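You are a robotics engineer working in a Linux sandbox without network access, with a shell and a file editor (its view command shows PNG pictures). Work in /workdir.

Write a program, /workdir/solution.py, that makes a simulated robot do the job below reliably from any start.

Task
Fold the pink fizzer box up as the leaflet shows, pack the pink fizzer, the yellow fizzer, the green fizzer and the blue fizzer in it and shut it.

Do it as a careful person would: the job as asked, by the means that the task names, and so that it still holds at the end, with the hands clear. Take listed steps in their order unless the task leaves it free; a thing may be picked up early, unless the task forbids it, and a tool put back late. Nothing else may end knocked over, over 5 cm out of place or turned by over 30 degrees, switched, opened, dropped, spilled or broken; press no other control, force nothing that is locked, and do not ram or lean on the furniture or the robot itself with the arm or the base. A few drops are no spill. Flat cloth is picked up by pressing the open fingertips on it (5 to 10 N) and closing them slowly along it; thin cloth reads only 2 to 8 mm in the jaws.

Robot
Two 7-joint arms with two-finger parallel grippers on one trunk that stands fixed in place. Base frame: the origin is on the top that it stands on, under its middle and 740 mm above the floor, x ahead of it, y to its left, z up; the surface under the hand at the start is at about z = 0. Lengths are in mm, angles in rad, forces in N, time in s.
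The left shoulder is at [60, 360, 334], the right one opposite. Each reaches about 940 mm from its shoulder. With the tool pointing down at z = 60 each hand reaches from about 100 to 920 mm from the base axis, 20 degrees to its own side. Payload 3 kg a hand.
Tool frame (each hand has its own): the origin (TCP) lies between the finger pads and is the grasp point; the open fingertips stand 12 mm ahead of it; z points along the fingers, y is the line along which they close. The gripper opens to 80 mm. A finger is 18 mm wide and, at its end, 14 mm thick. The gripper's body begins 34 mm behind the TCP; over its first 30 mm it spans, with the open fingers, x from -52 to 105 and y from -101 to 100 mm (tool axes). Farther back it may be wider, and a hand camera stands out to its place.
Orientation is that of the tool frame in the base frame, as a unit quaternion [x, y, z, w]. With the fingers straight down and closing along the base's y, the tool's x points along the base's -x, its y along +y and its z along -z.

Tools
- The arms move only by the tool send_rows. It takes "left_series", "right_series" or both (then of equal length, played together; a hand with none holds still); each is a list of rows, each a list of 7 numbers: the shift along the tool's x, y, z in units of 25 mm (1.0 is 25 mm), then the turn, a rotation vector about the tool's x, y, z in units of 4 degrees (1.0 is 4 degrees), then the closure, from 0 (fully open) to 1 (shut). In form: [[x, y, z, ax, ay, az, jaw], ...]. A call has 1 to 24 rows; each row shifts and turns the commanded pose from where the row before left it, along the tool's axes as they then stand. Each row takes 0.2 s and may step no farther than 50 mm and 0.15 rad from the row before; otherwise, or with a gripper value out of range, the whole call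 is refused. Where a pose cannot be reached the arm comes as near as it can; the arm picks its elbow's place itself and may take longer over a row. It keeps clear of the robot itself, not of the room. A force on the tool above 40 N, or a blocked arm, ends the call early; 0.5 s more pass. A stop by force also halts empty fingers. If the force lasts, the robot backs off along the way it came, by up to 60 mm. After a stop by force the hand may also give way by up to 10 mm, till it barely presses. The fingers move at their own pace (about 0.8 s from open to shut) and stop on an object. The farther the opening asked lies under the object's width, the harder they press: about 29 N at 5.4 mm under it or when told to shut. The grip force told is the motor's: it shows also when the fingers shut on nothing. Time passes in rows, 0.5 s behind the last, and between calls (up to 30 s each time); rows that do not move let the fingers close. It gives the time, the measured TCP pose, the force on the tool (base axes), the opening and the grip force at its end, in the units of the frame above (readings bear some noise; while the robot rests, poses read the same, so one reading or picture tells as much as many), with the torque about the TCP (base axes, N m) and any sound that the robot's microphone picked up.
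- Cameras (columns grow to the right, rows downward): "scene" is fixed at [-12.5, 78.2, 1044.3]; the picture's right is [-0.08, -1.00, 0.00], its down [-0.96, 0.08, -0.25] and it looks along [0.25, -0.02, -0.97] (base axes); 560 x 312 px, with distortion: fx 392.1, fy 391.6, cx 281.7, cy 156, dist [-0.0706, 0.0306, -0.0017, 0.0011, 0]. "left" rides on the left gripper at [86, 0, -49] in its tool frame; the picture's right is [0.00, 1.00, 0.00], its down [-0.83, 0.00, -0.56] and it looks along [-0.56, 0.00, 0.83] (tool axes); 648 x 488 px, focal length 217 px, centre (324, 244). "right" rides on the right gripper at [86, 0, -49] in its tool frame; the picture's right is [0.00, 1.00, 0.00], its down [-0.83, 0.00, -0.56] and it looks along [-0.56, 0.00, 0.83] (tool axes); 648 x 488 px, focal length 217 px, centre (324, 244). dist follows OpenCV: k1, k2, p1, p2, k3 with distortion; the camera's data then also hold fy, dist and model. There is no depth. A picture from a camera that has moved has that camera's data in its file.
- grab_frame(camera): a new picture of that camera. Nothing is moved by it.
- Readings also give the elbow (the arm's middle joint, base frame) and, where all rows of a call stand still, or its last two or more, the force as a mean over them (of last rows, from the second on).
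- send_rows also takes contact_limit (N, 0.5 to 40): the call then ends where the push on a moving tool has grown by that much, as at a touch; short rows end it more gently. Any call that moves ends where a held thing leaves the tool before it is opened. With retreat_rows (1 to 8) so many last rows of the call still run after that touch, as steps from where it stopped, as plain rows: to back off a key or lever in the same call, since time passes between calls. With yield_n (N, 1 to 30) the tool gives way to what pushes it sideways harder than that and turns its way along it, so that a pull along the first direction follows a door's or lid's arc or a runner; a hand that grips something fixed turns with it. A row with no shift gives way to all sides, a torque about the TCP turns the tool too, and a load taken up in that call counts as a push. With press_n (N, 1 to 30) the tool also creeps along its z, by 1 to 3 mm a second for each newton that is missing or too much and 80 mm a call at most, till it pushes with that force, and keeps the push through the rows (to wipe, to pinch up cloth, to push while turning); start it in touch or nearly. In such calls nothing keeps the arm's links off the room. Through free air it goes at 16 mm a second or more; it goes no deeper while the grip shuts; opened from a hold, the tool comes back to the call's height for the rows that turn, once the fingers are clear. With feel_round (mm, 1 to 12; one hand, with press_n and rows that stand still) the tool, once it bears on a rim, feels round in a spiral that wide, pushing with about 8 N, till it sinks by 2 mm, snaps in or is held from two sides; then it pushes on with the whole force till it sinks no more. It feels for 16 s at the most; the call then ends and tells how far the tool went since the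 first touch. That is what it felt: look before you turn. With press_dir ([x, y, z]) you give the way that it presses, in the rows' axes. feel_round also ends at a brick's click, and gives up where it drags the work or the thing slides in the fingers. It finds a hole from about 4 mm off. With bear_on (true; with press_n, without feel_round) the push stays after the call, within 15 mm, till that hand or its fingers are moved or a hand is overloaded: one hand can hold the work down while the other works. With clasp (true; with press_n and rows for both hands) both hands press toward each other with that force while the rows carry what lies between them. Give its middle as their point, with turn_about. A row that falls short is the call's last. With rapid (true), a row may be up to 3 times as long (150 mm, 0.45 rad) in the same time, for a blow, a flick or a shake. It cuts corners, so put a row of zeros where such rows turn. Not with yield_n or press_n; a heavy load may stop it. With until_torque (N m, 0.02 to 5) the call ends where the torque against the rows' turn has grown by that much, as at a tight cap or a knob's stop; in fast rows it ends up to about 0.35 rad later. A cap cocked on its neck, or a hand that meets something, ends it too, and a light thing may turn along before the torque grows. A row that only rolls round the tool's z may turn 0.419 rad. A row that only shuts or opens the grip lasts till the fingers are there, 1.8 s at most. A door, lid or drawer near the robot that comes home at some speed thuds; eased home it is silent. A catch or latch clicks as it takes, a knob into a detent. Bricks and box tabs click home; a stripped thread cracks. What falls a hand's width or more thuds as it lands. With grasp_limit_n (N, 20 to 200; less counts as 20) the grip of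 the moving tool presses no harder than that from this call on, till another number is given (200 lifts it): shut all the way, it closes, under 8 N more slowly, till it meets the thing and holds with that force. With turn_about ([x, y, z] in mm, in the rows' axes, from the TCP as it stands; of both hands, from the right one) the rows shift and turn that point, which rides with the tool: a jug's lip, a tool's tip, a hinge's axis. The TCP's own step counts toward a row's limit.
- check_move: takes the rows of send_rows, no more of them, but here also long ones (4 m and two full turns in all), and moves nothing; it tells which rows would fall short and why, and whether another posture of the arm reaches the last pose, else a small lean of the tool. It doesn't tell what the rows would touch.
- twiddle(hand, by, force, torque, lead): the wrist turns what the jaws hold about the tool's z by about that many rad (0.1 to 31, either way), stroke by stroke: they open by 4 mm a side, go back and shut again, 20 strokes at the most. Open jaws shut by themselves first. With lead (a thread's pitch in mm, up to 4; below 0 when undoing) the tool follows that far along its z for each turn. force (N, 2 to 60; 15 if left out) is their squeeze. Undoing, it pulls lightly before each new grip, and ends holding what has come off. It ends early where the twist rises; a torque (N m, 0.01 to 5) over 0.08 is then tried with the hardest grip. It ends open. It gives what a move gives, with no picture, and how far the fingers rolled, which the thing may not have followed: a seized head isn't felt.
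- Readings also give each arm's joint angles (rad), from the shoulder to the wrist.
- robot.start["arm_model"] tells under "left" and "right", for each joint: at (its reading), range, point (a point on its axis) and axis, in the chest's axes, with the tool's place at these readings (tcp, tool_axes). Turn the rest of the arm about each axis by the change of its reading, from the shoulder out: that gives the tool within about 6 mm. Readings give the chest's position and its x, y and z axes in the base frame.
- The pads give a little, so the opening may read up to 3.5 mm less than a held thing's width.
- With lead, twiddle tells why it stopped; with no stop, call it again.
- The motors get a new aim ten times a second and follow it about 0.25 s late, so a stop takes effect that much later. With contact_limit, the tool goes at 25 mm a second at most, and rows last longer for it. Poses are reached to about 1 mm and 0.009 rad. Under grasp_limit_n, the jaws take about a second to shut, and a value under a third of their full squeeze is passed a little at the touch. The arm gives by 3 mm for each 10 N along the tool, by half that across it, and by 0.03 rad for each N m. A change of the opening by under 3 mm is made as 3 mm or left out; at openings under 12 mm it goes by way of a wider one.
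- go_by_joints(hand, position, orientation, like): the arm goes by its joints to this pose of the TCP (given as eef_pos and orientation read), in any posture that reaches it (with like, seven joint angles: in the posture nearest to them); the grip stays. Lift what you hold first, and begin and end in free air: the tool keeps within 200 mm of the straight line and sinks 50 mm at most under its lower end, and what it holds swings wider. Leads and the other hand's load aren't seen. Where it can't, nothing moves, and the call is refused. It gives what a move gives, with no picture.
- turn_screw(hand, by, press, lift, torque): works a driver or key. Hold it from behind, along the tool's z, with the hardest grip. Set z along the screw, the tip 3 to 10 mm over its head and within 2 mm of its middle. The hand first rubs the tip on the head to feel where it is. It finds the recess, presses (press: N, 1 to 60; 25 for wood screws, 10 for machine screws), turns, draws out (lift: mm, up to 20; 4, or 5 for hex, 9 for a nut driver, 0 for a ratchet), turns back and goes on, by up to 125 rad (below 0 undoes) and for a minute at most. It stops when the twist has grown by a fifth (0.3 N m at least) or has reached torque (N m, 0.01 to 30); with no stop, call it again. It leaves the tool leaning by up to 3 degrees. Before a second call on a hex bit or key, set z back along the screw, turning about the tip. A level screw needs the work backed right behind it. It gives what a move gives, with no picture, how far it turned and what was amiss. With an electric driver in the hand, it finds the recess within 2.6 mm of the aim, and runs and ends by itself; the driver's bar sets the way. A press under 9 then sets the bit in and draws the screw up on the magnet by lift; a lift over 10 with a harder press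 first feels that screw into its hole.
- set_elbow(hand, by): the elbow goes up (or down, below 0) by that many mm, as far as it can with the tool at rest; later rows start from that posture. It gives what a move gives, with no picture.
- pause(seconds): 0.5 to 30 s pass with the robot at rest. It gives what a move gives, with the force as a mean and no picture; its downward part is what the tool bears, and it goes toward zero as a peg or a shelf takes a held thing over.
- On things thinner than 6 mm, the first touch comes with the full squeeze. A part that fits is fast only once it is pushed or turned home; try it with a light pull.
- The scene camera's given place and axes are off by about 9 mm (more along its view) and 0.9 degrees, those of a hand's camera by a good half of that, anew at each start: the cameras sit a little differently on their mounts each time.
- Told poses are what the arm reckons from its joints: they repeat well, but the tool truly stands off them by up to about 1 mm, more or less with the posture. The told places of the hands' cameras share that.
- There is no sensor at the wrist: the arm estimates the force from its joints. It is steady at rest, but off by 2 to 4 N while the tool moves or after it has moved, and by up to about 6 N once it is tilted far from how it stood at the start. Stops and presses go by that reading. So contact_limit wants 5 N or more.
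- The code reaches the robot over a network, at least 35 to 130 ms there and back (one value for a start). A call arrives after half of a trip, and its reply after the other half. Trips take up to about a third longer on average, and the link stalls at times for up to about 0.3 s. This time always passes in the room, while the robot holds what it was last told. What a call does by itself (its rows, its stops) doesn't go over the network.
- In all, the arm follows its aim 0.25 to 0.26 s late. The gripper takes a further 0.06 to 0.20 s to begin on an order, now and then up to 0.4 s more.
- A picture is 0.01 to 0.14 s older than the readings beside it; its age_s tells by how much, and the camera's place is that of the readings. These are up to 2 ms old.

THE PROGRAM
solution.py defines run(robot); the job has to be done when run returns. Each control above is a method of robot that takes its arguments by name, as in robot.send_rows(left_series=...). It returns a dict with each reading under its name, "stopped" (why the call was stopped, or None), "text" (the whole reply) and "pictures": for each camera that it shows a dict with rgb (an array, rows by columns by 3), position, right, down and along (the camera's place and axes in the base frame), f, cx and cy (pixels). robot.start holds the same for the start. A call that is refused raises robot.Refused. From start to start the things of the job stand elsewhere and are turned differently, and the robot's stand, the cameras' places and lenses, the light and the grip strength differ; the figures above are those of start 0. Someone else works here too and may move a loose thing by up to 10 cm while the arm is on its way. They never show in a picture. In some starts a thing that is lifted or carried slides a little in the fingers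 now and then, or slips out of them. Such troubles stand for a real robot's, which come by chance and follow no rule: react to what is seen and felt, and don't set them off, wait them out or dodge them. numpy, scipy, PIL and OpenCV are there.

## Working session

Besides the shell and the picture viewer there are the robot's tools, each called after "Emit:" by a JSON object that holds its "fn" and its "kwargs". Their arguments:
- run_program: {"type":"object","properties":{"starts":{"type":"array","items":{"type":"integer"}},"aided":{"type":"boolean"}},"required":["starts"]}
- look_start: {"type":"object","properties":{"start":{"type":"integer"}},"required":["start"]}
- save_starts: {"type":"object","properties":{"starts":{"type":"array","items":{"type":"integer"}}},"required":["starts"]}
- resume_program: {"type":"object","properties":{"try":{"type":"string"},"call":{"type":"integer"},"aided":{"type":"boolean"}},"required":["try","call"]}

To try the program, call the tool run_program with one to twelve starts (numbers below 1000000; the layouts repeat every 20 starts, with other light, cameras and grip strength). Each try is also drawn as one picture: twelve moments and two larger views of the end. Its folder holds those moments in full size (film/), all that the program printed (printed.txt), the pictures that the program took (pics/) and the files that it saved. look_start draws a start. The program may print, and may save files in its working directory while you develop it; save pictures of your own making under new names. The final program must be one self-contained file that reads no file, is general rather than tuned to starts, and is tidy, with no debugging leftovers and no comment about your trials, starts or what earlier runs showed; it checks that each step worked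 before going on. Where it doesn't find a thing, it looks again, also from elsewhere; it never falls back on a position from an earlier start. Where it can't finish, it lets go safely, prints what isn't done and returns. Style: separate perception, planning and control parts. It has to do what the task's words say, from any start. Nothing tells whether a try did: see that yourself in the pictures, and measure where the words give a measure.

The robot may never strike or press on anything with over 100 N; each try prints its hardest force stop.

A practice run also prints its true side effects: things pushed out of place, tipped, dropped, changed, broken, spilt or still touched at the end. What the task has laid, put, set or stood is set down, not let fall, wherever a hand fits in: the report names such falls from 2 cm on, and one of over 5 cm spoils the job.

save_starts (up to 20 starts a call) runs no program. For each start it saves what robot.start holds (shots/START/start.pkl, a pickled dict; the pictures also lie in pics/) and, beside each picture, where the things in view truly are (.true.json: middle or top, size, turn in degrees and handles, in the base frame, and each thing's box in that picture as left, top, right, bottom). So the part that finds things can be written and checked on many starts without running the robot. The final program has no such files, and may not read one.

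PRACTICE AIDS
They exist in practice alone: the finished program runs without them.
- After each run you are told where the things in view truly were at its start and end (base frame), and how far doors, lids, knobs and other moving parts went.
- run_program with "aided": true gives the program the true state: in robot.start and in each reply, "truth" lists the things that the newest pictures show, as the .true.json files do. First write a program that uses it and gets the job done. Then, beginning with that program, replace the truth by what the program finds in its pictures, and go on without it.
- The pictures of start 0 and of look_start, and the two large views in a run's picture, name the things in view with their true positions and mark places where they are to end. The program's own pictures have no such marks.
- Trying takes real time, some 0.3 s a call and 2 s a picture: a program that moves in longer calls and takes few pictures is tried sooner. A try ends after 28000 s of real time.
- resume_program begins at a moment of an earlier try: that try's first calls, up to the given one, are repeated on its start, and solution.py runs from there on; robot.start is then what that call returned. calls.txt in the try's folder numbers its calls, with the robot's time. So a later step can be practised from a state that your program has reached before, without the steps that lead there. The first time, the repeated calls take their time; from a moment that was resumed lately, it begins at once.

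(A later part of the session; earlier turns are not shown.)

```bash
cd /workdir && grep -h "slid\|lifted\|raised" runs/119_*/log.txt | cut -c1-200 | head -80
```

```text
   slide 21 15 to [ 307.8 -195.   180.1] in 2 tested 1 2 level 0.8 22
   slide 24 10 to [ 300.6 -186.8  184.4] in 1 tested 1 1 level 0.8 22
   slide 7 1 to [ 326.6 -188.1  177.7] in 1 tested 1 1 level 0.8 22
   slide 47 1 to [ 325.9 -171.   188. ] in 1 tested 1 1 level 0.8 22
  lifted [307.0, -29.0, 18.0] [363.0, -440.0, 2.0]
  raised l[ 31.3 -51.7  72.9] w10 F[3 0 0] r[  0.1 -45.2  15.9] w3 F[ 0 -2  1] fw=68 wt=7 iw=6 Ls=90 LFe=88 box=325,-171,2/-172/0
   slide 31 2 to [ 348.2 -188.4  173. ] in 1 tested 2 1 level 0.8 22
   slide 59 10 to [279.7  -2.8 172.8] in 1 tested 3 1 level 0.8 22
   slide 8 1 to [320.9  -5.6 175.8] in 1 tested 1 1 level 0.8 22
   slide 132 4 to [353.9 -51.2 195.6] in 1 tested 6 2 level 0.8 22
   slide 176 4 to [ 336.9 -130.4  183. ] in 1 tested 1 2 level 0.8 22
  lifted [332.0, -63.0, 54.0] [350.0, -388.0, 42.0]
   slid 0.0000 of 68179
  raised r[ -8.1  91.6 145.7] w80 F[ 1 -1  1] l[-0.3 10.4 16.7] w3 F[0 2 0] bw=84 lid=18 LBe=89 box=335,-131,2/-177/0
   slide 42 2 to [331.5 -82.9 191.2] in 1 tested 2 1 level 0.8 22
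   slide 45 0 to [326.3 -64.8 191. ] in 1 tested 5 1 level 0.8 22
   slide 11 10 to [ 307.8 -189.8  171.5] in 1 tested 1 1 level 0.8 22
   slide 40 0 to [ 314.7 -209.   175.2] in 1 tested 3 1 level 0.8 22
   slide 46 2 to [ 321.8 -171.   187.9] in 1 tested 1 1 level 0.8 22
  lifted [305.0, -30.0, 19.0] [359.0, -440.0, 2.0]
  raised l[ 31.  -52.3  72.4] w9 F[ 1 -1  0] r[  0.3 -45.5  16.3] w3 F[ 0 -3 -1] fw=69 wt=7 iw=6 Ls=90 LFe=88 box=323,-171,2/-172/0
   slide 31 2 to [ 348.4 -189.7  173.4] in 1 tested 2 1 level 0.8 22
   slide 59 10 to [282.9  -4.8 173.5] in 1 tested 3 1 level 0.8 22
   slide 8 1 to [324.7  -7.  177.4] in 1 tested 1 1 level 0 10
   slide 34 2 to [367.3 -37.  188.7] in 1 tested 5 1 level 0.8 22
   slide 52 0 to [370.4 -55.7 188.7] in 1 tested 4 1 level 0.8 22
   slide 79 3 to [ 349.9 -123.2  188.8] in 1 tested 1 1 level 0.8 22
  lifted [341.0, -55.0, 54.0] [391.0, -377.0, 42.0]
   slid 0.0000 of 69526
  raised r[ -8.1  92.1 145.6] w80 F[ 2 -1  1] l[-0.5 10.3 16.4] w3 F[ 0 -1 -1] bw=82 lid=21 box=351,-123,2/-171/0
   slide 42 1 to [346.  -91.5 194.4] in 1 tested 4 1 level 0.8 22
   slide 66 14 to [284.5 -51.8 280.1] in 2 tested 259 1 level -0.7 10
   slide 75 2 to [242.9 -43.9 278.4] in 1 tested 162 1 level 0 10
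   slide 72 13 to [ 360.6 -129.7  210. ] in 1 tested 1 1 level 0.8 22
   slide 57 3 to [316.6 -99.7 193.9] in 1 tested 1 1 level 0.8 22
   slide 8 5 to [ 340.5 -181.5  366.5] in 2 tested 17 5 level 0.8 22
   slide 20 6 to [ 345.7 -178.3  365.7] in 1 tested 2 2 level 0.8 22
   slide 0 1 to [ 329.1 -185.9  361.6] in 1 tested 1 1 level 0.8 22
   slide 49 12 to [ 333.8 -180.2  440.7] in 1 tested 1 1 level 0.8 22
   slide 36 1 to [ 308.7 -189.3  432.6] in 1 tested 20 1 level 0.8 22
  lifted [443.0, -232.0, 19.0] [65.0, -136.0, 2.0]
  raised r[ 30.6 -52.2  72.8] w9 F[ 3  1 -1] l[  0.5 -45.6  16.2] w3 F[-1 -4  0] fw=68 wt=7 iw=6 LFe=88
   slide 88 7 to [325.5  -4.4 538.3] in 3 tested 13 2 level 0.8 22
   slide 95 12 to [324.6  -4.7 538.4] in 2 tested 5 2 level 0.8 22
   slide 127 4 to [324.   -4.6 538.4] in 1 tested 1 2 level 0.8 22
   slide 132 3 to [371.3 -35.4 550.8] in 1 tested 9 2 level 0.8 22
   slide 176 5 to [ 345.8 -129.7  536.2] in 1 tested 3 2 level 0.8 22
  lifted [352.0, -61.0, 54.0] [331.0, -386.0, 43.0]
   slid 0.0000 of 67962
  raised r[ -8.1  91.8 145.4] w80 F[ 0  3 -2] l[ 0.2 10.8 16.3] w3 F[-2  1  0] bw=84 lid=18 box=348,-129,2/176/0
   slide 144 2 to [350.9 -91.4 549. ] in 1 tested 8 2 level 0.8 22
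   slide 168 1 to [320.1 -92.9 557.8] in 1 tested 1 2 level 0.8 22
   slide 21 15 to [ 308.6 -195.5  180.2] in 2 tested 1 2 level 0.8 22
   slide 25 11 to [ 300.4 -169.8  172.5] in 1 tested 1 1 level 0.8 22
   slide 13 2 to [ 276.1 -191.2  177.6] in 1 tested 4 3 level 0.8 22
   slide 7 1 to [ 319.  -196.4  173.5] in 1 tested 2 1 level 0.8 22
   slide 20 0 to [ 326.3 -183.7  178.1] in 1 tested 1 1 level 0.8 22
   slide 66 1 to [ 314.2 -169.   188.6] in 1 tested 1 1 level 0.8 22
  lifted [293.0, -26.0, 19.0] [355.0, -436.0, 2.0]
  raised l[ 30.9 -52.5  72.1] w10 F[ 2  2 -1] r[  0.1 -44.8  16.3] w3 F[ 0 -3  1] fw=68 wt=7 iw=6 Ls=90 LFe=88 box=314,-167,2/-171/0
   slide 36 3 to [ 343.9 -211.6  172.7] in 1 tested 1 1 level 0.8 22
   slide 25 0 to [ 351.  -208.6  177.8] in 1 tested 1 1 level 0.8 22
   slide 143 10 to [357.7  -8.2 178. ] in 1 tested 1 2 level 0.8 22
   slide 151 2 to [363.3 -36.4 191.2] in 1 tested 4 2 level 0.8 22
   slide 176 4 to [ 341.6 -114.8  179.7] in 1 tested 1 2 level 0.8 22
  lifted [342.0, -47.0, 53.0] [342.0, -373.0, 41.0]
   slid 0.0000 of 95136
  raised r[ -8.   92.3 145.5] w80 F[2 0 2] l[-0.2 10.2 16.6] w3 F[-1  0  1] bw=84 lid=17 LBe=89 box=342,-115,2/180/0
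   slide 42 1 to [341.  -83.9 185.4] in 1 tested 7 1 level 0.8 22
   slide 90 1 to [308.3 -87.  190.7] in 1 tested 1 1 level 0.8 22
   slide 24 9 to [ 352.2 -173.1  182.7] in 1 tested 1 1 level 0.8 22
  lifted [341.0, -35.0, 19.0] [355.0, -449.0, 2.0]
  raised l[ 31.1 -52.1  72.2] w10 F[-1  1 -2] r[  0.  -45.1  15.9] w3 F[ 0 -2  1] fw=69 wt=8 iw=6 Ls=90 LFe=88 LBe=89 box=344,-177,2/-178/0
   slide 45 9 to [336.4   0.8 181.7] in 1 tested 1 1 level 0.8 22
   slide 39 3 to [371.3 -42.7 188.9] in 1 tested 3 1 level 0.8 22
   slide 79 4 to [ 343.1 -128.   188.7] in 1 tested 1 1 level 0.8 22
  lifted [333.0, -59.0, 54.0] [379.0, -382.0, 42.0]
   slid 0.0000 of 72408
  raised r[ -8.3  91.7 145.2] w80 F[2 1 0] l[ 0.3 10.3 16.4] w3 F[ 0  1 -2] bw=84 lid=17 box=343,-127,2/-172/0
   slide 42 2 to [335.2 -80.9 196.2] in 1 tested 5 1 level 0.8 22
```

```bash
cd /workdir && grep -h "   slid 0\|   slid 1" runs/119_*/log.txt | cut -c1-60; grep -h "raised" runs/119_*/log.txt | grep -o "bw=[0-9-]* lid=[0-9-]*"; sh dev/tr 119
```

```text
   slid 0.0000 of 68179
   slid 0.0000 of 69526
   slid 0.0000 of 67962
   slid 0.0000 of 95136
   slid 0.0000 of 72408
   slid 0.0000 of 83412
   slid 0.0000 of 72978
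   slid 0.0000 of 81047
   slid 0.0000 of 85046
   slid 0.0000 of 78310
   slid 0.0000 of 80680
   slid 0.0000 of 69002
bw=84 lid=18
bw=82 lid=21
bw=84 lid=18
bw=84 lid=17
bw=84 lid=17
bw=78 lid=26
bw=80 lid=24
bw=84 lid=18
bw=82 lid=21
bw=79 lid=25
bw=82 lid=21
bw=84 lid=16
#### runs/119_start122
   HALT n=641 stopped in row 2 (left hand): the force on the tool passed its limit at 40 N (the readings are from  [2 2 2] [ 1 -1 
   TROUBLE stopped in row 2 (left hand): the force on the tool passed i
#### runs/119_start133
  rocked l[-1.6 -1.1 19.4] w13 F[-7 -5 -2] wt=72 iw=102 box=349,-187,2/173/1
  rocked l[-1.4 -0.8 18.4] w12 F[-7 -5 -2] iw=111 box=349,-188,3/173/1
   TROUBLE the blue fizzer is not in the fingers
   sight blue [324. 370.  20.] 0.54
#### runs/119_start141
  rocked r[-1.4 -0.1 18.1] w12 F[-4 -1 -2] wt=70 iw=110 box=311,-189,3/72/1
   HALT n=381 left hand: row 2 (row 2: the arm would meet the other arm; short by 10.0 mm and 0.0 rad)
   HALT n=382 left hand: row 1 (row 1: the arm would meet the other arm; short by 29.0 mm and 0.0 rad)
   HALT n=383 left hand: row 1 (row 1: the arm would meet the other arm; short by 29.0 mm and 0.0 rad)
   HALT n=384 right hand: row 1 (row 1: joint 6, 7 at its end (1 is at the shoulder); short by 21.0 mm and 0.0 rad
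   HALT n=385 left hand: row 1 (row 1: the arm would meet the other arm; short by 28.0 mm and 0.0 rad)
   HALT n=386 left hand: row 1 (row 1: the arm would meet the other arm; short by 29.0 mm and 0.0 rad)
   HALT n=387 right hand: row 1 (row 1: joint 6, 7 at its end (1 is at the shoulder); short by 19.0 mm and 0.0 rad
   HALT n=388 left hand: row 1 (row 1: the arm would meet the other arm; short by 29.0 mm and 0.0 rad)
   HALT n=389 left hand: row 1 (row 1: the arm would meet the other arm; short by 29.0 mm and 0.0 rad)
   HALT n=390 right hand: row 1 (row 1: joint 6, 7 at its end (1 is at the shoulder); short by 21.0 mm and 0.017 r
   HALT n=509 right hand: row 2 (row 2: joint 4 at its end (1 is at the shoulder); short by 10.0 mm and 0.0 rad)
   HALT n=510 right hand: row 1 (row 1: joint 4 at its end (1 is at the shoulder); short by 27.0 mm and 0.0 rad)
   HALT n=512 right hand: row 1 (row 1: joint 4 at its end (1 is at the shoulder); short by 26.0 mm and 0.0 rad)
   HALT n=655 stopped in row 5 (left hand): the force on the tool passed its limit at 40 N (the readings are from  [-2  1  1] [3 1
   TROUBLE stopped in row 5 (left hand): the force on the tool passed i
   HALT n=668 stopped in row 3 (left hand): the force on the tool passed its limit at 40 N (the readings are from  [-1  1  2] [ 4 
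   TROUBLE stopped in row 3 (left hand): the force on the tool passed i
#### runs/119_start142
  rocked l[-1.3 -0.4 18.8] w12 F[-9 -1  0] fw=90 wt=70 iw=107 box=350,-202,3/177/1
#### runs/119_start143
  rocked l[-0.4 -0.9 18. ] w12 F[-7 -4 -2] wt=69 iw=111 box=342,-175,2/-179/1
#### runs/119_start145
   HALT n=532 stopped in row 3 (left hand): the force on the tool passed its limit at 40 N (the readings are from  [-1  0 -1] [ 0 
   TROUBLE stopped in row 3 (left hand): the force on the tool passed i
#### runs/119_start147
  rocked l[-1.8 -1.3 18.5] w12 F[-9 -3 -2] wt=71 iw=109 box=344,-194,3/174/1
#### runs/119_start148
   HALT n=433 left hand: row 3 (row 3: the arm would meet the robot's body; short by 13.0 mm and 0.0 rad)
   TROUBLE left hand out of reach, approached as far as the arm can: ro
#### runs/119_start149
  rocked l[-0.9 -0.6 18.3] w12 F[-6 -6 -2] wt=68 iw=112 box=342,-199,3/175/1
   TROUBLE the fingers did not get down beside the pink fizzer
#### runs/119_start152
  rocked l[-1.1 -0.7 18.6] w12 F[-5 -4 -3] fw=90 wt=70 iw=110 Rs=88 box=335,-188,3/180/1
   HALT n=341 stopped in row 13 (left hand): the arm was blocked (hand on something outside); the commanded pose i
   HALT n=352 stopped in row 13 (left hand): the arm was blocked (hand on something outside); the commanded pose i
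   HALT n=354 stopped in row 1 (left hand): the arm was blocked (hand on something outside); the commanded pose is
#### runs/119_start154
   HALT n=236 stopped in row 6 (left hand): the force on the tool passed its limit at 40 N (the readings are from  [ 2 -2  1] [-2 
   TROUBLE stopped in row 6 (left hand): the force on the tool passed i
  rocked l[-0.6 -0.8 18.2] w12 F[-8 -6  0] fw=90 wt=70 iw=110 box=343,-206,2/175/0
   HALT n=430 right hand: row 1 (row 1: joint 6, 7 at its end (1 is at the shoulder); short by 3.0 mm and 0.087 ra
   TROUBLE right hand out of reach, approached as far as the arm can: r
   HALT n=432 right hand: row 1 (row 1: joint 6, 7 at its end (1 is at the shoulder); short by 9.0 mm and 0.0 rad)
   HALT n=433 left hand: row 1 (row 1: the arm would meet the other arm; short by 11.0 mm and 0.0 rad)
   HALT n=434 left hand: row 1 (row 1: the arm would meet the other arm; short by 29.0 mm and 0.0 rad)
   HALT n=435 right hand: row 1 (row 1: joint 6, 7 at its end (1 is at the shoulder); short by 19.0 mm and 0.0 rad
   HALT n=436 left hand: row 1 (row 1: the arm would meet the other arm; short by 25.0 mm and 0.0 rad)
   HALT n=437 left hand: row 1 (row 1: the arm would meet the other arm; short by 29.0 mm and 0.0 rad)
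   HALT n=438 right hand: row 1 (row 1: joint 6, 7 at its end (1 is at the shoulder); short by 20.0 mm and 0.0 rad
   HALT n=439 left hand: row 1 (row 1: the arm would meet the other arm; short by 27.0 mm and 0.0 rad)
   HALT n=440 left hand: row 1 (row 1: the arm would meet the other arm; short by 28.0 mm and 0.0 rad)
   HALT n=441 right hand: row 1 (row 1: joint 6, 7 at its end (1 is at the shoulder); short by 19.0 mm and 0.0 rad
   HALT n=472 left hand: row 3 (row 3: the arm would meet the robot's body; short by 15.0 mm and 0.0 rad)
   TROUBLE left hand out of reach, approached as far as the arm can: ro
#### runs/119_start85
  rocked l[-0.4 -0.5 18.7] w12 F[-6 -5 -3] wt=71 iw=109 box=328,-201,3/177/1
   TROUBLE stopped in row 6 (right hand): the held thing left the tool;
   HALT n=637 right hand: row 8 (row 8: the arm would meet the robot's body; short by 3.0 mm and 0.0 rad)
   TROUBLE right hand out of reach, approached as far as the arm can: r
   TROUBLE stopped in row 7 (right hand): the held thing left the tool;
```

```bash
cd /workdir && cat src/50_steps.py
```

```text
# ======================================================================================
# The steps. Each tells whether it is due and what should come of it, gives the hands'
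# roles and plays them. Poses are in the frame of a crease: x along the flat panel, z up.
# A step's stations are places (x, y, yaw) of the box at which the two arms have most room.
# ======================================================================================

SETTING_TIME = 9.0      # s; a fold that is held this long springs back less


def pad_at(x, z, roll=3.0, width=WIDE):
    """The outer finger's pad at a point, facing the crease."""
    return tool_at((x, 0, z), 90, 0, roll, width, (0, width / 2, TIP))


def back_at(x, z, roll=0.0, width=WIDE):
    """The inner finger's back at a point, facing the crease."""
    return tool_at((x, 0, z), 90, 0, roll, width, (0, -width / 2 - FINGER, TIP))


def flanks_at(x, z, lean=14.0, width=60.0):
    """The flanks of both fingertips at a point, facing the crease."""
    return tool_at((x, 0, z), 0, lean, 0, width, (-9, 0, TIP - 2.5))


def finger_at(x, y, z, lean):
    """The flank of one fingertip at a point, facing the crease; the hand is off to that side."""
    return tool_at((x, y, z), 0, lean, 0, WIDE, (-9, np.sign(y) * (WIDE + FINGER) / 2, TIP - 2.5))


def set_down(hand, pose):
    """Comes to a pose at the table from outside the blank, without scraping."""
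    over = pose.moved(z=3)
    hand.go(over.moved(x=10, z=1), over, over, pose, step=3)


def pinch_at(y, pitch=0.0, width=0.0):
    """Both pads on an upright wall."""
    return tool_at((0, y, 16), 90, pitch, 0, width)


def take_wall(hand, pinch):
    """Comes down astride a leaning wall and pinches it upright."""
    astride = pinch.moved(x=6).opened(54)
    hand.grip(astride.width)
    hand.go(astride.raised_to(75), astride, step=20)
    hand.go(pinch.opened(16), pinch.opened(16))
    hand.grip(0)
    if not 0.5 < hand.pose.width < 6:
        raise Trouble("the wall is not in the fingers")


def leave_wall(hand):
    hand.grip(24)
    hand.go(hand.aim.moved(x=6).opened(54), hand.aim.moved(x=6, z=4).opened(54), step=4)


@dataclass(eq=False)
class Uncover:
    """Takes cloth off the blank, while the other hand holds the blank down.

    Cloth may be hooked over the card. So it is first drawn along the edge, past the nearer corner.
    """

    spot: Pose      # on the cloth just beside the blank, with x square to the blank's edge
    again: bool     # then it is laid back no farther, so that it stays near its place
    title = "taking the cloth off the blank"
    PINCH, HOLD = tool_at((0, 0, 0), width=70), tool_at((0, 0, CARD), width=WIDE)

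    @classmethod
    def needed(cls, box, clutter, again):
        """The step, if enough of the clutter's points lie on the blank's edge."""
        cloth = box.frame.inverse().apply(clutter[clutter[:, 2] < 70]) * (1, 1, 0)
        on_edge = cKDTree(Box(0, 0, 0).edge_points(3)).query(cloth)[0] < 4
        if on_edge.sum() < (3 if again else 15):
            return None
        snag = cloth[on_edge].mean(0)
        x, y, _ = cloth[np.linalg.norm(cloth - snag, axis=1) < 110].mean(0) - snag
        return cls(on_table(*snag[:2], 90 * round(np.degrees(np.arctan2(y, x)) / 90)) @ Pose((28, 0, 0)), again)

    @property
    def way(self):
        end = (16, -8) if self.again else (40, -25)
        way = [(0, 0, 5), (-10, 35, 5), (-35, 65, 5), (-52, 140, 5), (10, 90, 30), (*end, 30), (*end, 12)]
        return np.multiply(way, (1, -np.sign(self.spot.inverse().apply(BLANK_MIDDLE)[1]), 1))

    def outcome(self, box):
        return box

    def roles(self, box):
        return [Role(self.spot, [self.PINCH.moved(*shift) for shift in self.way[::3]], manners(leans=(0, -18, 18))),
                Role(Pose(0.4 * self.spot.p - self.spot.R @ self.way[1] * (1, 1, 0)), [self.HOLD],
                     manners((0, 90, 180, 270), (-20, 20)))]

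    def play(self, box, picker, holder):
        picker.go(self.PINCH.moved(z=40), step=20)
        picker.touch(self.PINCH, 8)
        holder.press(self.HOLD, 24)
        picker.go(*[picker.aim.opened(width) for width in range(60, -1, -10)])
        picker.grip(0)
        st('  pinched', picker, holder)  # DEV
        picker.go(*[picker.aim.moved(*shift) for shift in self.way], step=5, contact_limit=18)
        st('  pulled', picker, holder)  # DEV
        picker.grip(60)


@dataclass(eq=False)
class Shove:
    """Slides the flat blank along a way, with one pad against a spot of its edge."""

    spot: Pose
    way: np.ndarray
    title = "shoving the blank to where the arms have room"
    SPOTS = ([(125, y, 0) for y in (-55, -15, 20, 54)] + [(123, 88, 0), (123, -92, 0)]
             + [(112, 178, 0), (112, 220, 0), (97, 243, 70), (0, 290, 90), (45, 290, 90),
                (0, -167, -90), (45, -170, -90), (99, -128, -90)])

    @classmethod
    def choices(cls, box):
        """For each spot that lies flat, the way that the blank takes when it is pushed inward there."""
        centre, gyration, stride = BLANK_MIDDLE, 145.0, 12.0
        shoves, edges = [], cKDTree(box.placed((0, 0, 0)).edge_points(2))
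        for x, y, azimuth in cls.SPOTS + [(-x, y, 180 - a) for x, y, a in cls.SPOTS if x]:
            spot = on_table(x, y, azimuth)
            inward = -heading(azimuth)
            lever = np.cross(spot.p - centre, inward)[2]
            advance = stride / (1 + (lever / gyration) ** 2)
            spin = np.degrees(advance * lever / gyration**2)
            middle, way = centre, []
            for yaw in spin * np.arange(1, 23):
                middle = middle + turn(UP, yaw - spin / 2) @ inward * advance
                way.append([*(middle - turn(UP, yaw) @ centre)[:2], yaw])
            if edges.query(spot.p)[0] < 4.5:
                shoves.append(cls(spot, np.array(way)))
        return shoves

    def outcome(self, box):
        return box.slid(self.way[-1])

    @property
    def stroke(self):
        return [on_table(*place) @ self.spot @ pad_at(0, 1.0) for place in self.way]

    def roles(self, box):
        stroke = self.stroke
        return [Role(Pose(), [self.spot @ pad_at(8, 1), stroke[len(stroke) // 2], stroke[-1]])]

    def play(self, box, hand):
        hand.go(self.spot @ pad_at(8, 14), step=25)
        hand.go(self.spot @ pad_at(6, 1.0), step=3)
        hand.skim(self.stroke, step=7)
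        st('  shoved', hand)  # DEV
        hand.go(self.stroke[-1] @ Pose((0, 5, -2)))


@dataclass(eq=False)
class Drag:
    """Slides the box along a way by one of its raised sides."""

    side: str
    spot: Pose
    way: np.ndarray
    title = "dragging the box to where the arms have room"

    @classmethod
    def choices(cls, box):
        """Once the lid is raised, the hand keeps clear of it and above the fizzers."""
        offsets, z = ((-20,), 9) if box.folds["back wall"] > 20 else ((25, -25), 0)
        spots = [(f"{word} side", pinch_at(-y * side).moved(z=z)) for y in offsets for word, side in OWN_SIDE.items()]
        shifts = np.array([shift for shift in itertools.product(range(-2, 3), repeat=3)
                           if np.gcd.reduce(shift) == 1])
        shifts = shifts / np.linalg.norm(shifts, axis=1)[:, None] * (18, 18, 6)
        return [cls(side, spot, np.outer(np.arange(1, 17), shift))
                for side, spot in spots if box.folds[side] > 50 for shift in shifts]

    def outcome(self, box):
        return box.slid(self.way[-1])

    @property
    def stroke(self):
        frame = BLANK[self.side].frame
        return [frame.inverse() @ on_table(*place) @ frame @ self.spot for place in self.way]

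    def roles(self, box):
        stroke = self.stroke
        return [Role(BLANK[self.side].frame, [self.spot, stroke[len(stroke) // 2], stroke[-1]])]

    def play(self, box, hand):
        take_wall(hand, self.spot)
        hand.go(*[pose.moved(z=2) for pose in self.stroke], self.stroke[-1])
        st('  dragged', hand)  # DEV
        hand.frame = hand.frame @ self.stroke[-1] @ self.spot.inverse()
        leave_wall(hand)


class FoldAgainstStop:
    """Folds an outer panel far over, while the other hand stops the blank's opposite edge.

    Nothing fits under a flat panel. So a pad is first pushed hard against its edge and
    draws it up by friction, while the other finger keeps the rest down. That leaves the
    edge high enough for the pad to get behind it and to take it round the crease.
    """

    PUSH, BEAR = 28.0, 4.0
    FLAT, STARTED, PRISE, HALFWAY = 7.0, 12.0, 32.0, 52.0

    def __init__(self, name, opposite, angles, *stations):
        """`angles` tells how far to fold, where the panel should then stay, and how much will do."""
        self.name, self.opposite, self.length, self.stations = name, opposite, BLANK[name].length, stations
        self.overfold, self.staying, self.enough = angles
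        self.title = f"folding the {name} up"
        # Across a short span both hands shift outward, by way of their openings, so as to stay apart.
        span = np.linalg.norm(BLANK[name].frame.p - BLANK[opposite].frame.p) + self.length + BLANK[opposite].length
        self.opening, self.stop_opening = np.clip([span - 168, 2 * (275 - span)], 16, WIDE)

    def outcome(self, box):
        return box.folded({self.name: self.staying if box.folds[self.opposite] >= self.STARTED else 21.0})

    def due(self, box, tries):
        folds = box.folds
        if any(folds[name] > 25 for name in CREASES if BLANK[name].parent == self.name):
            return False
        if folds[self.opposite] < self.STARTED:
            return folds[self.name] < self.STARTED
        return folds[self.name] < self.enough - 3 * max(0, tries - 2)

    def prising(self, angle, reach=0.0, level=0.0):
        """The pad against the cut edge of the panel when that is bent by `angle`."""
        roll = -np.degrees((self.length * sind(min(angle, 25)) - CARD) / (self.opening + FINGER))
        return pad_at(self.length * cosd(angle) + reach, level + self.length * sind(angle), roll, self.opening)

    def folding(self, angle):
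        """The pad behind the panel's edge; it is aimed deeper by what the arms give."""
        roll = np.interp(angle, (70, 135), (5, 20))
        give = np.interp(angle, (25, 50, 125, 150), (18, 10, 7, 0))
        slope = min(90 - roll, 90) if angle < 90 - roll else angle
        x = self.length * cosd(angle) + CARD / 2 * sind(angle) - 9 * cosd(slope)
        z = self.length * sind(angle) + CARD / 2 * (1 - cosd(angle)) - 9 * sind(slope)
        return pad_at(x - give, max(z, 4), roll, 40)

    def stopping(self, box):
        """The other hand above its place, as a stop while prising, and while folding."""
        opposite, fold = BLANK[self.opposite], box.folds[self.opposite]
        if fold > 35:
            return [flanks_at(opposite.length * cosd(min(fold, 70)) + 14, 16),
                    flanks_at(4, 6.5, 4), flanks_at(4, 9)]
        edge = opposite.length * (cosd(fold) + 0.38 * sind(fold))
        place = back_at(edge + 2, -1.3 if fold < self.STARTED else 2, -1, self.stop_opening)
        return [place.moved(x=14, z=14), place, place]

    def drift(self, box):
        """How far a half-raised opposite panel pushes the blank away from the stop."""
        fold = box.folds[self.opposite]
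        return 1.2 * max(0, BLANK[self.opposite].length * cosd(fold) - 7) * (fold > 35)

    def roles(self, box):
        above, firm, leaning = self.stopping(box)
        drift = self.drift(box)
        worker = Role(BLANK[self.name].frame, [self.folding(max(box.folds[self.name], 12)).moved(x=30 + drift),
                                               self.folding(90), self.folding(self.overfold)],
                      manners(leans=(0, -18, 18)))
        stop = Role(BLANK[self.opposite].frame, [above, leaning],
                    manners([0] if box.folds[self.opposite] > 35 else [0, 180]), hand_gap=-40)
        if box.folds[self.name] < self.FLAT:
            worker.keys[:1] = self.prising(0, 12 + drift, 2), self.prising(self.PRISE)
            worker.manners = manners()
            stop.keys.insert(1, firm)
        return [worker, stop]

    def play(self, box, worker, stop):
        above, firm, leaning = self.stopping(box)
        together({worker: [self.roles(box)[0].keys[0].moved(z=12)], stop: [above]}, step=20)
        if box.folds[self.name] < self.FLAT:
            self.prise(worker, stop, firm, self.drift(box))
        set_down(stop, leaning)
        start = max(box.folds[self.name], 12)
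        end = self.overfold if box.folds[self.opposite] >= self.STARTED else self.HALFWAY
        arc = [self.folding(angle) for angle in np.arange(end, start - 3, -7)]
        behind = self.folding(start).moved(x=26 + self.drift(box))
        worker.go(behind.moved(x=4, z=12), behind, step=4)
        worker.go(*arc[::-1], step=6)
        if end == self.overfold:
            worker.drive.wait(SETTING_TIME)
        st('  fold', worker, stop, pt=(0, 20, 12))  # DEV
        worker.go(*arc[:len(arc) // 2], arc[len(arc) // 2].moved(x=15), step=12)
        stop.go(leaning.moved(z=5), leaning.moved(z=5), above)

    def prise(self, hand, stop, place, least_drift):
        pad, risen = (0, self.opening / 2, TIP), 0.0
        for drift in least_drift + np.array([0, 2, 4]):
            set_down(stop, place)
            hand.go(self.prising(0, 9 + drift, 4), self.prising(0, 8 + drift, -1.5), step=3)
            table = level = top = hand.pose.apply(pad)[2]
            reach = -14.0
            for _ in range(6):
                hand.go(self.prising(0, reach, level - self.BEAR / STIFFNESS), step=1.5)
                if hand.force[0] > self.PUSH - 3:
                    break
                reach -= min(8.0, 2 * (self.PUSH - hand.force[0]) / STIFFNESS)
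                level -= 0.7 * (self.BEAR - hand.force[2]) / STIFFNESS
            st('  push %.0f %.1f' % (reach, level), hand, pt=pad)  # DEV
            if hand.pose.apply(pad)[0] < self.length - 35:
                raise Trouble(f"the pad slid over the {self.name}")
            for angles in (np.linspace(0, 24, 14), np.linspace(26, self.PRISE, 4)):
                with suppress(Halted):
                    hand.go(*[self.prising(angle, reach, level) for angle in angles])
                st('  up', hand, pt=pad)  # DEV
                top = hand.pose.apply(pad)[2] if hand.force[0] > self.PUSH / 2 else top
            stop.go(place.moved(z=3), step=2)
            hand.go(self.prising(self.PRISE, 8, 12), step=4)
            st('  prised')  # DEV
            risen += top - table
            if risen > 0.42 * self.length:
                return
        raise Trouble(f"the {self.name} slipped off the pad")


class FoldEar:
    """Sweeps an ear in with shut fingers, while the other hand holds the far end down.

    The hand turns with the ear. The fingers' sloping backs would tilt the side inward and
    dig the ear's corner into the blank; their flanks don't.
    """

    stations = [(320, -160, 188)]

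    def __init__(self, name, spot):
< truncated lines 327-376 >
... pinch_at(45 * sign, 8 * sign), [(325, -205, 180)]
        else:
            self.strip, self.end, self.aside, self.run_up = 181.0, 95.0, -45 * sign, 46.0
            self.pinch, self.stations = pinch_at(-10 * sign, -15 * sign), [(335, -130, 185)]

    def outcome(self, box):
        return box.folded({self.name: 31} if self.front else {self.name: 41, "lid": 8})

    def due(self, box, tries):
        return box.folds[self.name] + box.curl / 2 < 14 if self.front else box.folds[self.name] < 24

    def under(self, angle):
        x, z = self.strip * cosd(angle) - 8, max(12, self.strip * sind(angle) - 9)
        if self.front:
            return flanks_at(x, z, 20, 10).moved(y=self.aside)
        upright = np.interp(angle, (25, 85), (0, 1))
        return finger_at(x + 9 * upright, self.aside, z + 2 - 21 * upright, 27)

    def roles(self, box):
        return [Role(BLANK[self.name].frame,
                     [self.under(0).moved(x=self.run_up), self.under(self.end / 2), self.under(self.end)]),
                Role(BLANK[self.side].frame, [self.pinch])]

    def play(self, box, worker, holder):
        arc = [self.under(angle) for angle in np.linspace(np.degrees(34 / self.strip), self.end, 14)]
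        take_wall(holder, self.pinch)
        if not self.get_under(worker, holder, arc[0]):
            raise Trouble("the box has slid in the fingers")
        worker.go(*arc)
        if not self.front:
            worker.drive.wait(SETTING_TIME)
        st('  raised', worker, holder)  # DEV
        worker.go(*[pose.moved(x=10) for pose in arc[::-1]])
        leave_wall(holder)

    def get_under(self, worker, holder, bearing):
        """Lifts the box and sets it down with the strip on a finger. Tells whether that worked.

        If the box slides in the fingers, the finger meets the lid's end instead and would buckle the lid.
        """
        ready, resting = self.under(0).moved(x=self.run_up), View(holder.name, holder.picture())
        together({holder: [self.pinch.moved(z=self.LIFT)], worker: [ready.moved(z=12)]}, step=12)
        worker.go(ready, self.under(0), step=5)
        log('  lifted', *[TRUTH.get('pink fizzer box ' + n, {}).get('centre') for n in ('inner wall', 'lid flap')])  # DEV
        high_enough = self.front or not has_slid(resting, View(holder.name, holder.picture()))
        try:
            together({holder: [self.pinch], worker: [bearing if high_enough else ready]}, step=4, contact_limit=18)
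        except Halted:
            return False
        return high_enough


class RollFront:
    """Stands the front wall up, rolls the inner wall over the ears and clicks its tabs home.

    The other hand keeps one side upright, or else the ears would stand too high.
    """

    title = "rolling the front wall over"
    stations = [(342, -205, 174)]

    def __init__(self, word):
        self.side, self.sign = f"{word} side", 1 if word == "right" else -1

    def outcome(self, box):
        return box.folded({name: 90 for name in CREASES if "side" in name or "front" in name}
                          | {"wall top": 86, "inner wall": 94})

    def due(self, box, tries):
        folds = box.folds
        return folds["front wall"] < 80 or folds["wall top"] + folds["inner wall"] < 160

    @staticmethod
    def pushing(wall, curl):
        """A finger's back on the inner wall, which curls further once the front wall is upright."""
        wall, slope = min(wall, 90), wall + curl
        x, z, _ = 43 * heading(wall) + 49.5 * heading(slope) - 13 * heading(max(slope, 75))
        return back_at(x, max(14, z + CARD / 2), 20, np.interp(wall, (45, 85), (0, 44)))

    @staticmethod
    def tucking(dip):
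        """The outer pad on the front wall, the inner one on the inner wall."""
        radius, roll = np.interp(dip, (0, 30), (30, 37)), np.interp(dip, (0, 45), (15, 0))
        x = -7 - radius * cosd(dip) - CARD / 2 * sind(dip)
        width = (2 - x) / cosd(roll)
        return tool_at((x, 0, max(16, 44.5 - radius * sind(dip))), 90, 0, roll, width,
                       (0, -width / 2, TIP))

    PINCH, RIDGE = pinch_at(0).moved(x=-3.5), tool_at((-6, 0, HEIGHT), 90, width=0)
    ROCKING = [tool_at((-3.5 + 0.26 * roll, 0, 16 + 0.3 * roll), 90, 0, roll, 0) for roll in (3, 6, 9, 12, 12)]

    def roles(self, box):
        start = self.pushing(min(box.folds["front wall"], 80), box.curl)
        return [Role(BLANK["front wall"].frame @ Pose((0, -52 * self.sign, 0)),
                     [start.moved(x=16), self.tucking(15), self.tucking(45), self.PINCH],
                     manners(leans=(0, 12)) + manners([90 + 90 * self.sign], [-12])),
                Role(BLANK[self.side].frame, [pinch_at(45 * self.sign, 8 * self.sign)])]

    def play(self, box, worker, holder):
        wall, curl = min(box.folds["front wall"], 80), box.curl
        take_wall(holder, self.roles(box)[1].keys[0])
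        if curl < 95:
            start = self.pushing(wall, curl)
            worker.go(start.moved(x=16, z=10), start.moved(x=12), step=12)
            worker.go(*[self.pushing(angle, 1.2 * curl) for angle in np.linspace(wall, 180 - 1.2 * curl, 36)])
        else:
            worker.go(self.tucking(0).moved(x=8 + 43 * cosd(wall), z=2), self.tucking(0), step=5)
        st('  tipped', worker, holder)  # DEV
        worker.drive.heard = ""
        for dip in range(15, 91, 15):
            with suppress(Halted):
                worker.go(self.tucking(dip - 7), self.tucking(dip), step=3, despite=["left the tool"])
        for _ in range(3):
            self.latch(worker)
            if "click" in worker.drive.heard:
                break
        leave_wall(holder)
        worker.grip(30)
        if "click" not in worker.drive.heard:
            worker.go(self.tucking(30).moved(x=25), step=5)
            raise Trouble("the tabs did not click home")
        worker.go(self.RIDGE.moved(z=14).opened(30))
        worker.grip(0)
        worker.press(self.RIDGE, 20)
        st('  pressed', worker)  # DEV

    def latch(self, hand):
        """Rocking outward eases the tabs along the floor to their slots; then the pads rub them down."""
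        for _ in range(3):
            with suppress(Halted):
                hand.go(self.PINCH, self.PINCH, despite=["left the tool"])
                st('  tucked', hand)  # DEV
                if hand.pose.width < 10:
                    break
                hand.go(*self.ROCKING, despite=["left the tool"])
                st('  rocked', hand)  # DEV
        hand.grip(6.5)
        for _ in range(5):
            if "click" not in hand.drive.heard and hand.force[2] < 26:
                hand.go(hand.aim.moved(z=-3), step=1)
        st('  rubbed', hand)  # DEV
        hand.go(hand.pose.opened(6.5))


class Pack:
    """Takes a fizzer by its rim and sets it down in the box.

    The hand leans where it doesn't reach the fizzer otherwise; the box's floor levels it again.
    """

    SLOTS = np.array([(30, 28), (-30, 28), (30, -22), (-30, -22)])
    stations = [(320, -90, 192)]
    CARRY = 80.0

    def __init__(self, eyes, colour, grasp, slot):
        self.eyes, self.colour, self.grasp, self.slot = eyes, colour, grasp, slot
        self.title = f"packing the {colour} fizzer"

    @classmethod
    def misplaced(cls, eyes):
        """The fizzers that lie in the box, but in the way of the lid or of those still to come."""
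        places = {colour: eyes.box.frame.inverse().apply(centre)[:2]
                  for colour, centre in eyes.fizzers.items() if eyes.box.holds(centre)}
        return [colour for colour, place in places.items() if abs(place[0]) > 49 or not -39 < place[1] < 46
                or len(places) < len(COLOURS) and (abs(place - cls.SLOTS.mean(0)) < (17, 15)).any()]

    @classmethod
    def choices(cls, eyes, planner, colour, spare=0):
        """In the box the fingers stand diagonally, between the other fizzers."""
        box, others = eyes.box, [centre for name, centre in eyes.fizzers.items() if name != colour]
        walls = [point * (1, 1, part) for point in box.edge_points(6) if point[2] < 50 for part in (0.3, 0.6, 1)]
        around = np.vstack([walls, box.edge_points(6)] + [ring(centre + 6 * UP, FIZZER_RADIUS) for centre in others])
        slots = np.vstack([cls.SLOTS + outward * np.sign(cls.SLOTS) for outward in (0, 4, 8, 12)])
        x, y = slots[np.minimum(cKDTree(box.frame.inverse().apply(others)[:, :2]).query(slots)[0], 47).argmax()]
        return [cls(eyes, colour, grasp, tool_at((x, y, CARD + 5), slant * np.sign(x) - 90, width=0))
                for grasp in plan_grasps(planner, eyes.fizzers[colour], around, eyes.tray_rim, spare)
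                for slant in (-38, 38)[:1 + (y < 0)]]

    def outcome(self, box):
        return box

    def keys(self, box):
        """The way leads well past the shoulder and in over the front wall, clear of the raised lid."""
        place, lifted = box.frame @ self.slot, self.grasp.raised_to(self.CARRY).opened(0)
        x, y, _ = box.frame.inverse().apply(lifted.p)
        ahead = lifted.moved(*box.frame.R[:, 1] * -max(y, 0) * (abs(x) > 80))
        ahead = ahead.moved(x=max(0, 310 - ahead.p[0]) * (abs(ahead.p[1]) > 380))
        over = place.raised_to(self.CARRY)
        return [self.grasp, lifted, ahead, ahead.toward(over, 0.4), over, place]

    def roles(self, box):
        return [Role(box.frame.inverse(), [key.raised_to(60) for key in self.keys(box)], manners([0]))]

    def play(self, box, hand):
        _, *carry, place = self.keys(box)
        origin = self.pick(hand)
        try:
            hand.go(*carry, step=20)
            hand.go(place.moved(z=24), step=12)
            st('  over', hand)  # DEV
            if hand.touch(place.moved(z=-9)) > 16:
                hand.touch(place, 12)
            st('  set', hand)  # DEV
            if hand.pose.p[2] > place.p[2] + 12 or not self.in_fingers(hand):
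                raise Trouble(f"the {self.colour} fizzer did not get to the box's floor")
        except Trouble:
            if self.in_fingers(hand):
                with suppress(Halted):
                    hand.go(hand.aim.raised_to(self.CARRY), *carry[1::-1], origin.moved(z=24), step=20)
                hand.touch(hand.aim.moved(z=TIP - hand.aim.p[2]))
                self.release(hand)
            raise
        self.release(hand)

    @staticmethod
    def in_fingers(hand):
        return abs(hand.pose.width - 2 * FIZZER_RADIUS) < 10

    def pick(self, hand):
        """Looks again from close by, and grips the fizzer. Returns where."""
        self.eyes.unsure.add(self.colour)
        self.eyes.sight([self.eyes.view(hand.name, hand.picture())], self.colour)
        shift = (self.eyes.fizzers[self.colour] - self.grasp.p)[:2]
        if self.colour in self.eyes.unsure or np.linalg.norm(shift) > 12:
            raise Trouble(f"the {self.colour} fizzer is no longer where it was")
        self.eyes.unsure.add(self.colour)
        grasp = self.grasp.moved(*shift)
        hand.go(grasp.moved(z=28), step=20)
        if hand.touch(grasp, 12) > 7:
            raise Trouble(f"the fingers did not get down beside the {self.colour} fizzer")
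        hand.go(grasp.raised_to(hand.pose.p[2] + 0.5))
        st('  down', hand)  # DEV
        hand.grip(0)
        st('  gripped', hand)  # DEV
        if not self.in_fingers(hand):
            hand.grip(grasp.width)
            raise Trouble(f"the {self.colour} fizzer is not in the fingers")
        return hand.aim

    def release(self, hand):
        self.eyes.fizzers[self.colour] = hand.pose.p
        hand.go(hand.pose.opened(0))
        hand.grip(51)
        hand.go(hand.aim.raised_to(self.CARRY), step=10)


class Shut:
    """One hand brings the lid over from behind; the other holds the box, then tucks the flap in.

    It is the flap, springing against the inner wall, that keeps the lid shut.
    """

    title = "shutting the lid"
    stations = [(310, -90, 195)]

    def __init__(self, word):
        self.sign = 1 if word == "right" else -1

    def outcome(self, box):
        return box.folded({"back wall": 87, "lid": 93, "lid flap": 86, "left lid wing": 93, "right lid wing": 93})

    def due(self, box, tries):
        return box.folds["back wall"] + box.folds["lid"] < 174

    @staticmethod
    def pushing(slope):
        """A finger's back on the outside of the lid."""
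        wall, radius = min(slope - 8, 90), np.interp(slope, (50, 95, 140), (130, 104, 96))
        return back_at(43 * cosd(wall) + radius * cosd(slope) + CARD / 2 * sind(slope),
                       43 * sind(wall) + radius * sind(slope) + CARD / 2 * (1 - cosd(slope)), 30)

    @staticmethod
    def cupping(gape, squeeze=0.0):
        """One pad behind the back wall, the other finger on the lid."""
        return pad_at(CARD / 2 - squeeze, 36, gape + 6.5)

    def guiding(self, x, z):
        return finger_at(x, 52 * self.sign, z, 32)

    def roles(self, box):
        slope = min(box.folds["back wall"] + box.folds["lid"], 140)
        return [Role(BLANK["back wall"].frame @ Pose((0, -52 * self.sign, 0)),
                     [self.pushing(slope - 8).moved(x=25), self.pushing(110), self.cupping(24),
                      self.cupping(0)]),
                Role(BLANK["front wall"].frame, [self.guiding(-16, 56), self.guiding(30, 105)],
                     manners([0]), hand_gap=-60)]

    def play(self, box, closer, guide):
        slope = min(box.folds["back wall"] + box.folds["lid"], 140)
        guide.press(self.guiding(-16, 56), 16)
        st('  held', guide)  # DEV
        closer.go(*[self.pushing(angle) for angle in np.arange(slope - 8, 141, 4)], step=20)
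        closer.drive.picture(closer.name)  # DEV
        st('  over', closer, guide)  # DEV
        guide.go(self.guiding(-16, 62), self.guiding(38, 64), self.guiding(38, 108), step=14)
        closer.go(self.pushing(146), self.cupping(32, -14), self.cupping(24, -9), self.cupping(22), step=6)
        st('  cupped', closer, guide)  # DEV
        together({guide: [self.guiding(6, 100), self.guiding(-2, 78), self.guiding(-14, 69)],
                  closer: [self.cupping(22), self.cupping(22), self.cupping(21, 3)]}, step=6)
        st('  flap', closer, guide)  # DEV
        together({guide: [self.guiding(-15, 62)], closer: [self.cupping(17, 4)]}, step=2)
        st('  flap', closer, guide)  # DEV
        together({guide: [self.guiding(-14, 58)], closer: [self.cupping(11, 4)]}, step=1.5)
        st('  flap', closer, guide)  # DEV
        together({guide: [self.guiding(10, 60)], closer: [self.cupping(10)]}, step=4)
        st('  in', closer, guide)  # DEV
        guide.go(self.guiding(10, 34), self.guiding(1.5, 34), step=8)
        for gape in (5, 0, -4):
            closer.go(self.cupping(gape, 3), step=1.5)
            st('  gape%d' % gape, closer, guide)  # DEV
        closer.drive.wait(SETTING_TIME)
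        together({guide: [self.guiding(20, 40)], closer: [self.cupping(4, -8).moved(z=15)]}, step=3)
        st('  free', closer, guide)  # DEV
```

```bash
cd /workdir && cp -r src src_119 && cat dev/at.py; for a in 119_start122:641 119_start141:655 119_start141:668 119_start145:532 119_start154:236 119_start152:341 119_start152:352; do echo "== $a"; python3 dev/at.py $a 2>&1 | cut -c1-220; done
```

```text
from env import *
def at(run,n,back=1):
    C=calls(run); i=[c[-1] for c in C].index(n); ST=states(run); b=Box(*ST[max(k for k in ST if k<n)]['box']); F=b.frame.inverse(); P=Planner(start(int(run.split('start')[1])%20))
    print(run,b.place,{SH[k]:round(v) for k,v in b.folds.items() if abs(v)>3})
    for k,kw,q,p,f,m in C[i-back:i+1]:
        S={h:P.arms[h].spheres(q[h]) for h in HANDS}; D=np.linalg.norm(S['left'][:,None]-S['right'],axis=2)-Arm.RADII[:,None]-Arm.RADII
        print(' ',m,[(x[0],len(v)) for x,v in kw.items() if 'series' in x],'gap %.0f'%D.min(),[int(a) for a in np.unravel_index(D.argmin(),D.shape)],*['%s%s x%s z%s F%s'%(h[0],F.apply(p[h][0]).round(),F.R@p[h][1][:,0],F.R@p[h][1][:,2],(F.R@f[h]).round()) for h in HANDS])
if __name__=='__main__':
    for a in sys.argv[1:]: r,n=a.split(':'); at(r,int(n))
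== 119_start122:641
119_start122 [325.1 -64.5 190.8] {'fw': 88, 'wt': 93, 'iw': 88, 'bw': 45, 'fl': 62, 'Rs': 90, 'RFe': 90, 'RBe': 93, 'Rw': 91, 'Ls': 90, 'LFe': 90, 'LBe': 90, 'Lw': 88}
  639 [('r', 3)] gap 52 [18, 18] l[-99. -71.  60.] x[ 0.  -0.8 -0.5] z[ 0.   0.5 -0.8] F[-2. -2. 17.] r[-52.  56.  93.] x[ 1. -0.  0.] z[ 0.  -0.5 -0.9] F[-1.  1.  1.]
  641 [('l', 9)] gap 51 [18, 18] l[-98. -71.  60.] x[ 0.  -0.8 -0.5] z[ 0.   0.5 -0.8] F[-2. -1.  2.] r[-52.  56.  93.] x[1. 0. 0.] z[ 0.  -0.5 -0.9] F[-1.  1.  1.]
== 119_start141:655
119_start141 [351.4 -91.1 549.3] {'fw': 88, 'wt': 93, 'iw': 90, 'bw': 43, 'lid': 4, 'fl': 62, 'Rs': 90, 'RFe': 90, 'RBe': 90, 'Rw': 91, 'Ls': 90, 'LFe': 90, 'LBe': 90, 'Lw': 90}
  654 [('l', 7), ('r', 7)] gap 31 [18, 18] l[-99. -97.  62.] x[ 0.  -0.8 -0.5] z[-0.   0.5 -0.8] F[1. 1. 1.] r[-52.  41.  59.] x[ 1. -0. -0.] z[-0.  -0.3 -1. ] F[-4. -1.  1.]
  655 [('l', 6)] gap 31 [18, 18] l[-99. -97.  47.] x[-0.  -0.9 -0.5] z[-0.   0.5 -0.9] F[ 2. -2.  1.] r[-52.  41.  59.] x[ 1. -0. -0.] z[-0.  -0.3 -1. ] F[-3. -1. -0.]
== 119_start141:668
119_start141 [345.2 -88.8 549.3] {'fw': 88, 'wt': 93, 'iw': 90, 'bw': 86, 'lid': 85, 'fl': 86, 'Rs': 90, 'RFe': 90, 'RBe': 90, 'Rw': 93, 'Ls': 90, 'LFe': 90, 'LBe': 90, 'Lw': 93}
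  667 [('l', 1)] gap 58 [21, 39] l[ 82. -20.  90.] x[-0. -1. -0.] z[ 0.  0. -1.] F[ 1. -1.  2.] r[-33. 136. 262.] x[0.2 1.  0.3] z[ 0.   0.3 -1. ] F[-4. -0. -1.]
  668 [('l', 3)] gap 63 [21, 32] l[ 87. -20.  54.] x[-0. -1.  0.] z[ 0.  0. -1.] F[ 1. -1.  2.] r[-33. 136. 262.] x[0.2 1.  0.3] z[ 0.   0.3 -1. ] F[-4. -0. -1.]
== 119_start145:532
119_start145 [352.  -49.4 193.1] {'fw': 88, 'wt': 93, 'iw': 94, 'fl': 62, 'Rs': 90, 'RFe': 90, 'RBe': 92, 'Rw': 88, 'Ls': 90, 'LFe': 90, 'LBe': 87, 'Lw': 88}
  531 [('l', 1)] gap 200 [40, 42] l[-81. -13.  90.] x[-0.  -1.  -0.3] z[-0.   0.3 -1. ] F[ 0.  1. -0.] r[-92. 306.  90.] x[ 0.  -0.9  0.5] z[-0.  -0.5 -0.9] F[-1.  2. -1.]
  532 [('l', 4)] gap 203 [40, 42] l[-88. -13.  72.] x[-0.  -1.  -0.3] z[-0.   0.3 -1. ] F[ 1.  0. -1.] r[-92. 306.  90.] x[ 0.  -0.9  0.5] z[-0.  -0.5 -0.9] F[ 0.  2. -1.]
== 119_start154:236
119_start154 [ 312.5 -165.6  190.2] {'Rs': 77, 'RFe': 85, 'RBe': 90, 'Ls': 74, 'LFe': 85}
  235 [('l', 3)] gap 118 [21, 18] l[  29. -112.   31.] x[-1.   0.   0.3] z[-0.3 -0.  -1. ] F[-2.  3.  1.] r[-117.  107.   90.] x[-1.   0.1 -0. ] z[ 0.  0. -1.] F[ 1. -1. -2.]
  236 [('l', 6)] gap 121 [21, 18] l[  29. -112.   17.] x[-1.   0.   0.3] z[-0.3 -0.  -1. ] F[-2.  3.  1.] r[-117.  107.   90.] x[-1.   0.1 -0. ] z[ 0.  0. -1.] F[ 1. -1. -1.]
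== 119_start152:341
119_start152 [332.1  26.2 180.4] {'fw': 90, 'wt': 91, 'iw': 94, 'Rs': 90, 'RFe': 90, 'RBe': 90, 'Ls': 90, 'LFe': 90, 'LBe': 90}
  340 [('r', 2)] gap 26 [25, 18] l[177. 199.  13.] x[-0. -1. -0.] z[ 0. -0. -1.] F[20. -3.  6.] r[-65. 197.  15.] x[ 0.  1. -0.] z[ 0. -0. -1.] F[-27.   1.   2.]
  341 [('r', 14)] gap 11 [22, 18] l[177. 199.  14.] x[-0. -1. -0.] z[ 0.  0. -1.] F[ 0. -1. -1.] r[-60. 197.  24.] x[ 0.  1. -0.] z[-0.1 -0.  -1. ] F[2. 1. 2.]
== 119_start152:352
119_start152 [332.1  26.2 180.4] {'fw': 90, 'wt': 91, 'iw': 94, 'Rs': 90, 'RFe': 90, 'RBe': 90, 'Ls': 90, 'LFe': 90, 'LBe': 90}
  351 [('r', 2)] gap 26 [25, 18] l[177. 198.  13.] x[-0. -1.  0.] z[ 0. -0. -1.] F[20. -3.  6.] r[-66. 198.  17.] x[ 0.  1. -0.] z[ 0. -0. -1.] F[-26.   2.   4.]
  352 [('r', 14)] gap 15 [22, 18] l[180. 198.  14.] x[-0. -1.  0.] z[ 0. -0. -1.] F[ 6. -1.  3.] r[-62. 198.  27.] x[ 0.  1. -0.] z[-0.1 -0.  -1. ] F[-6.  1.  2.]
```

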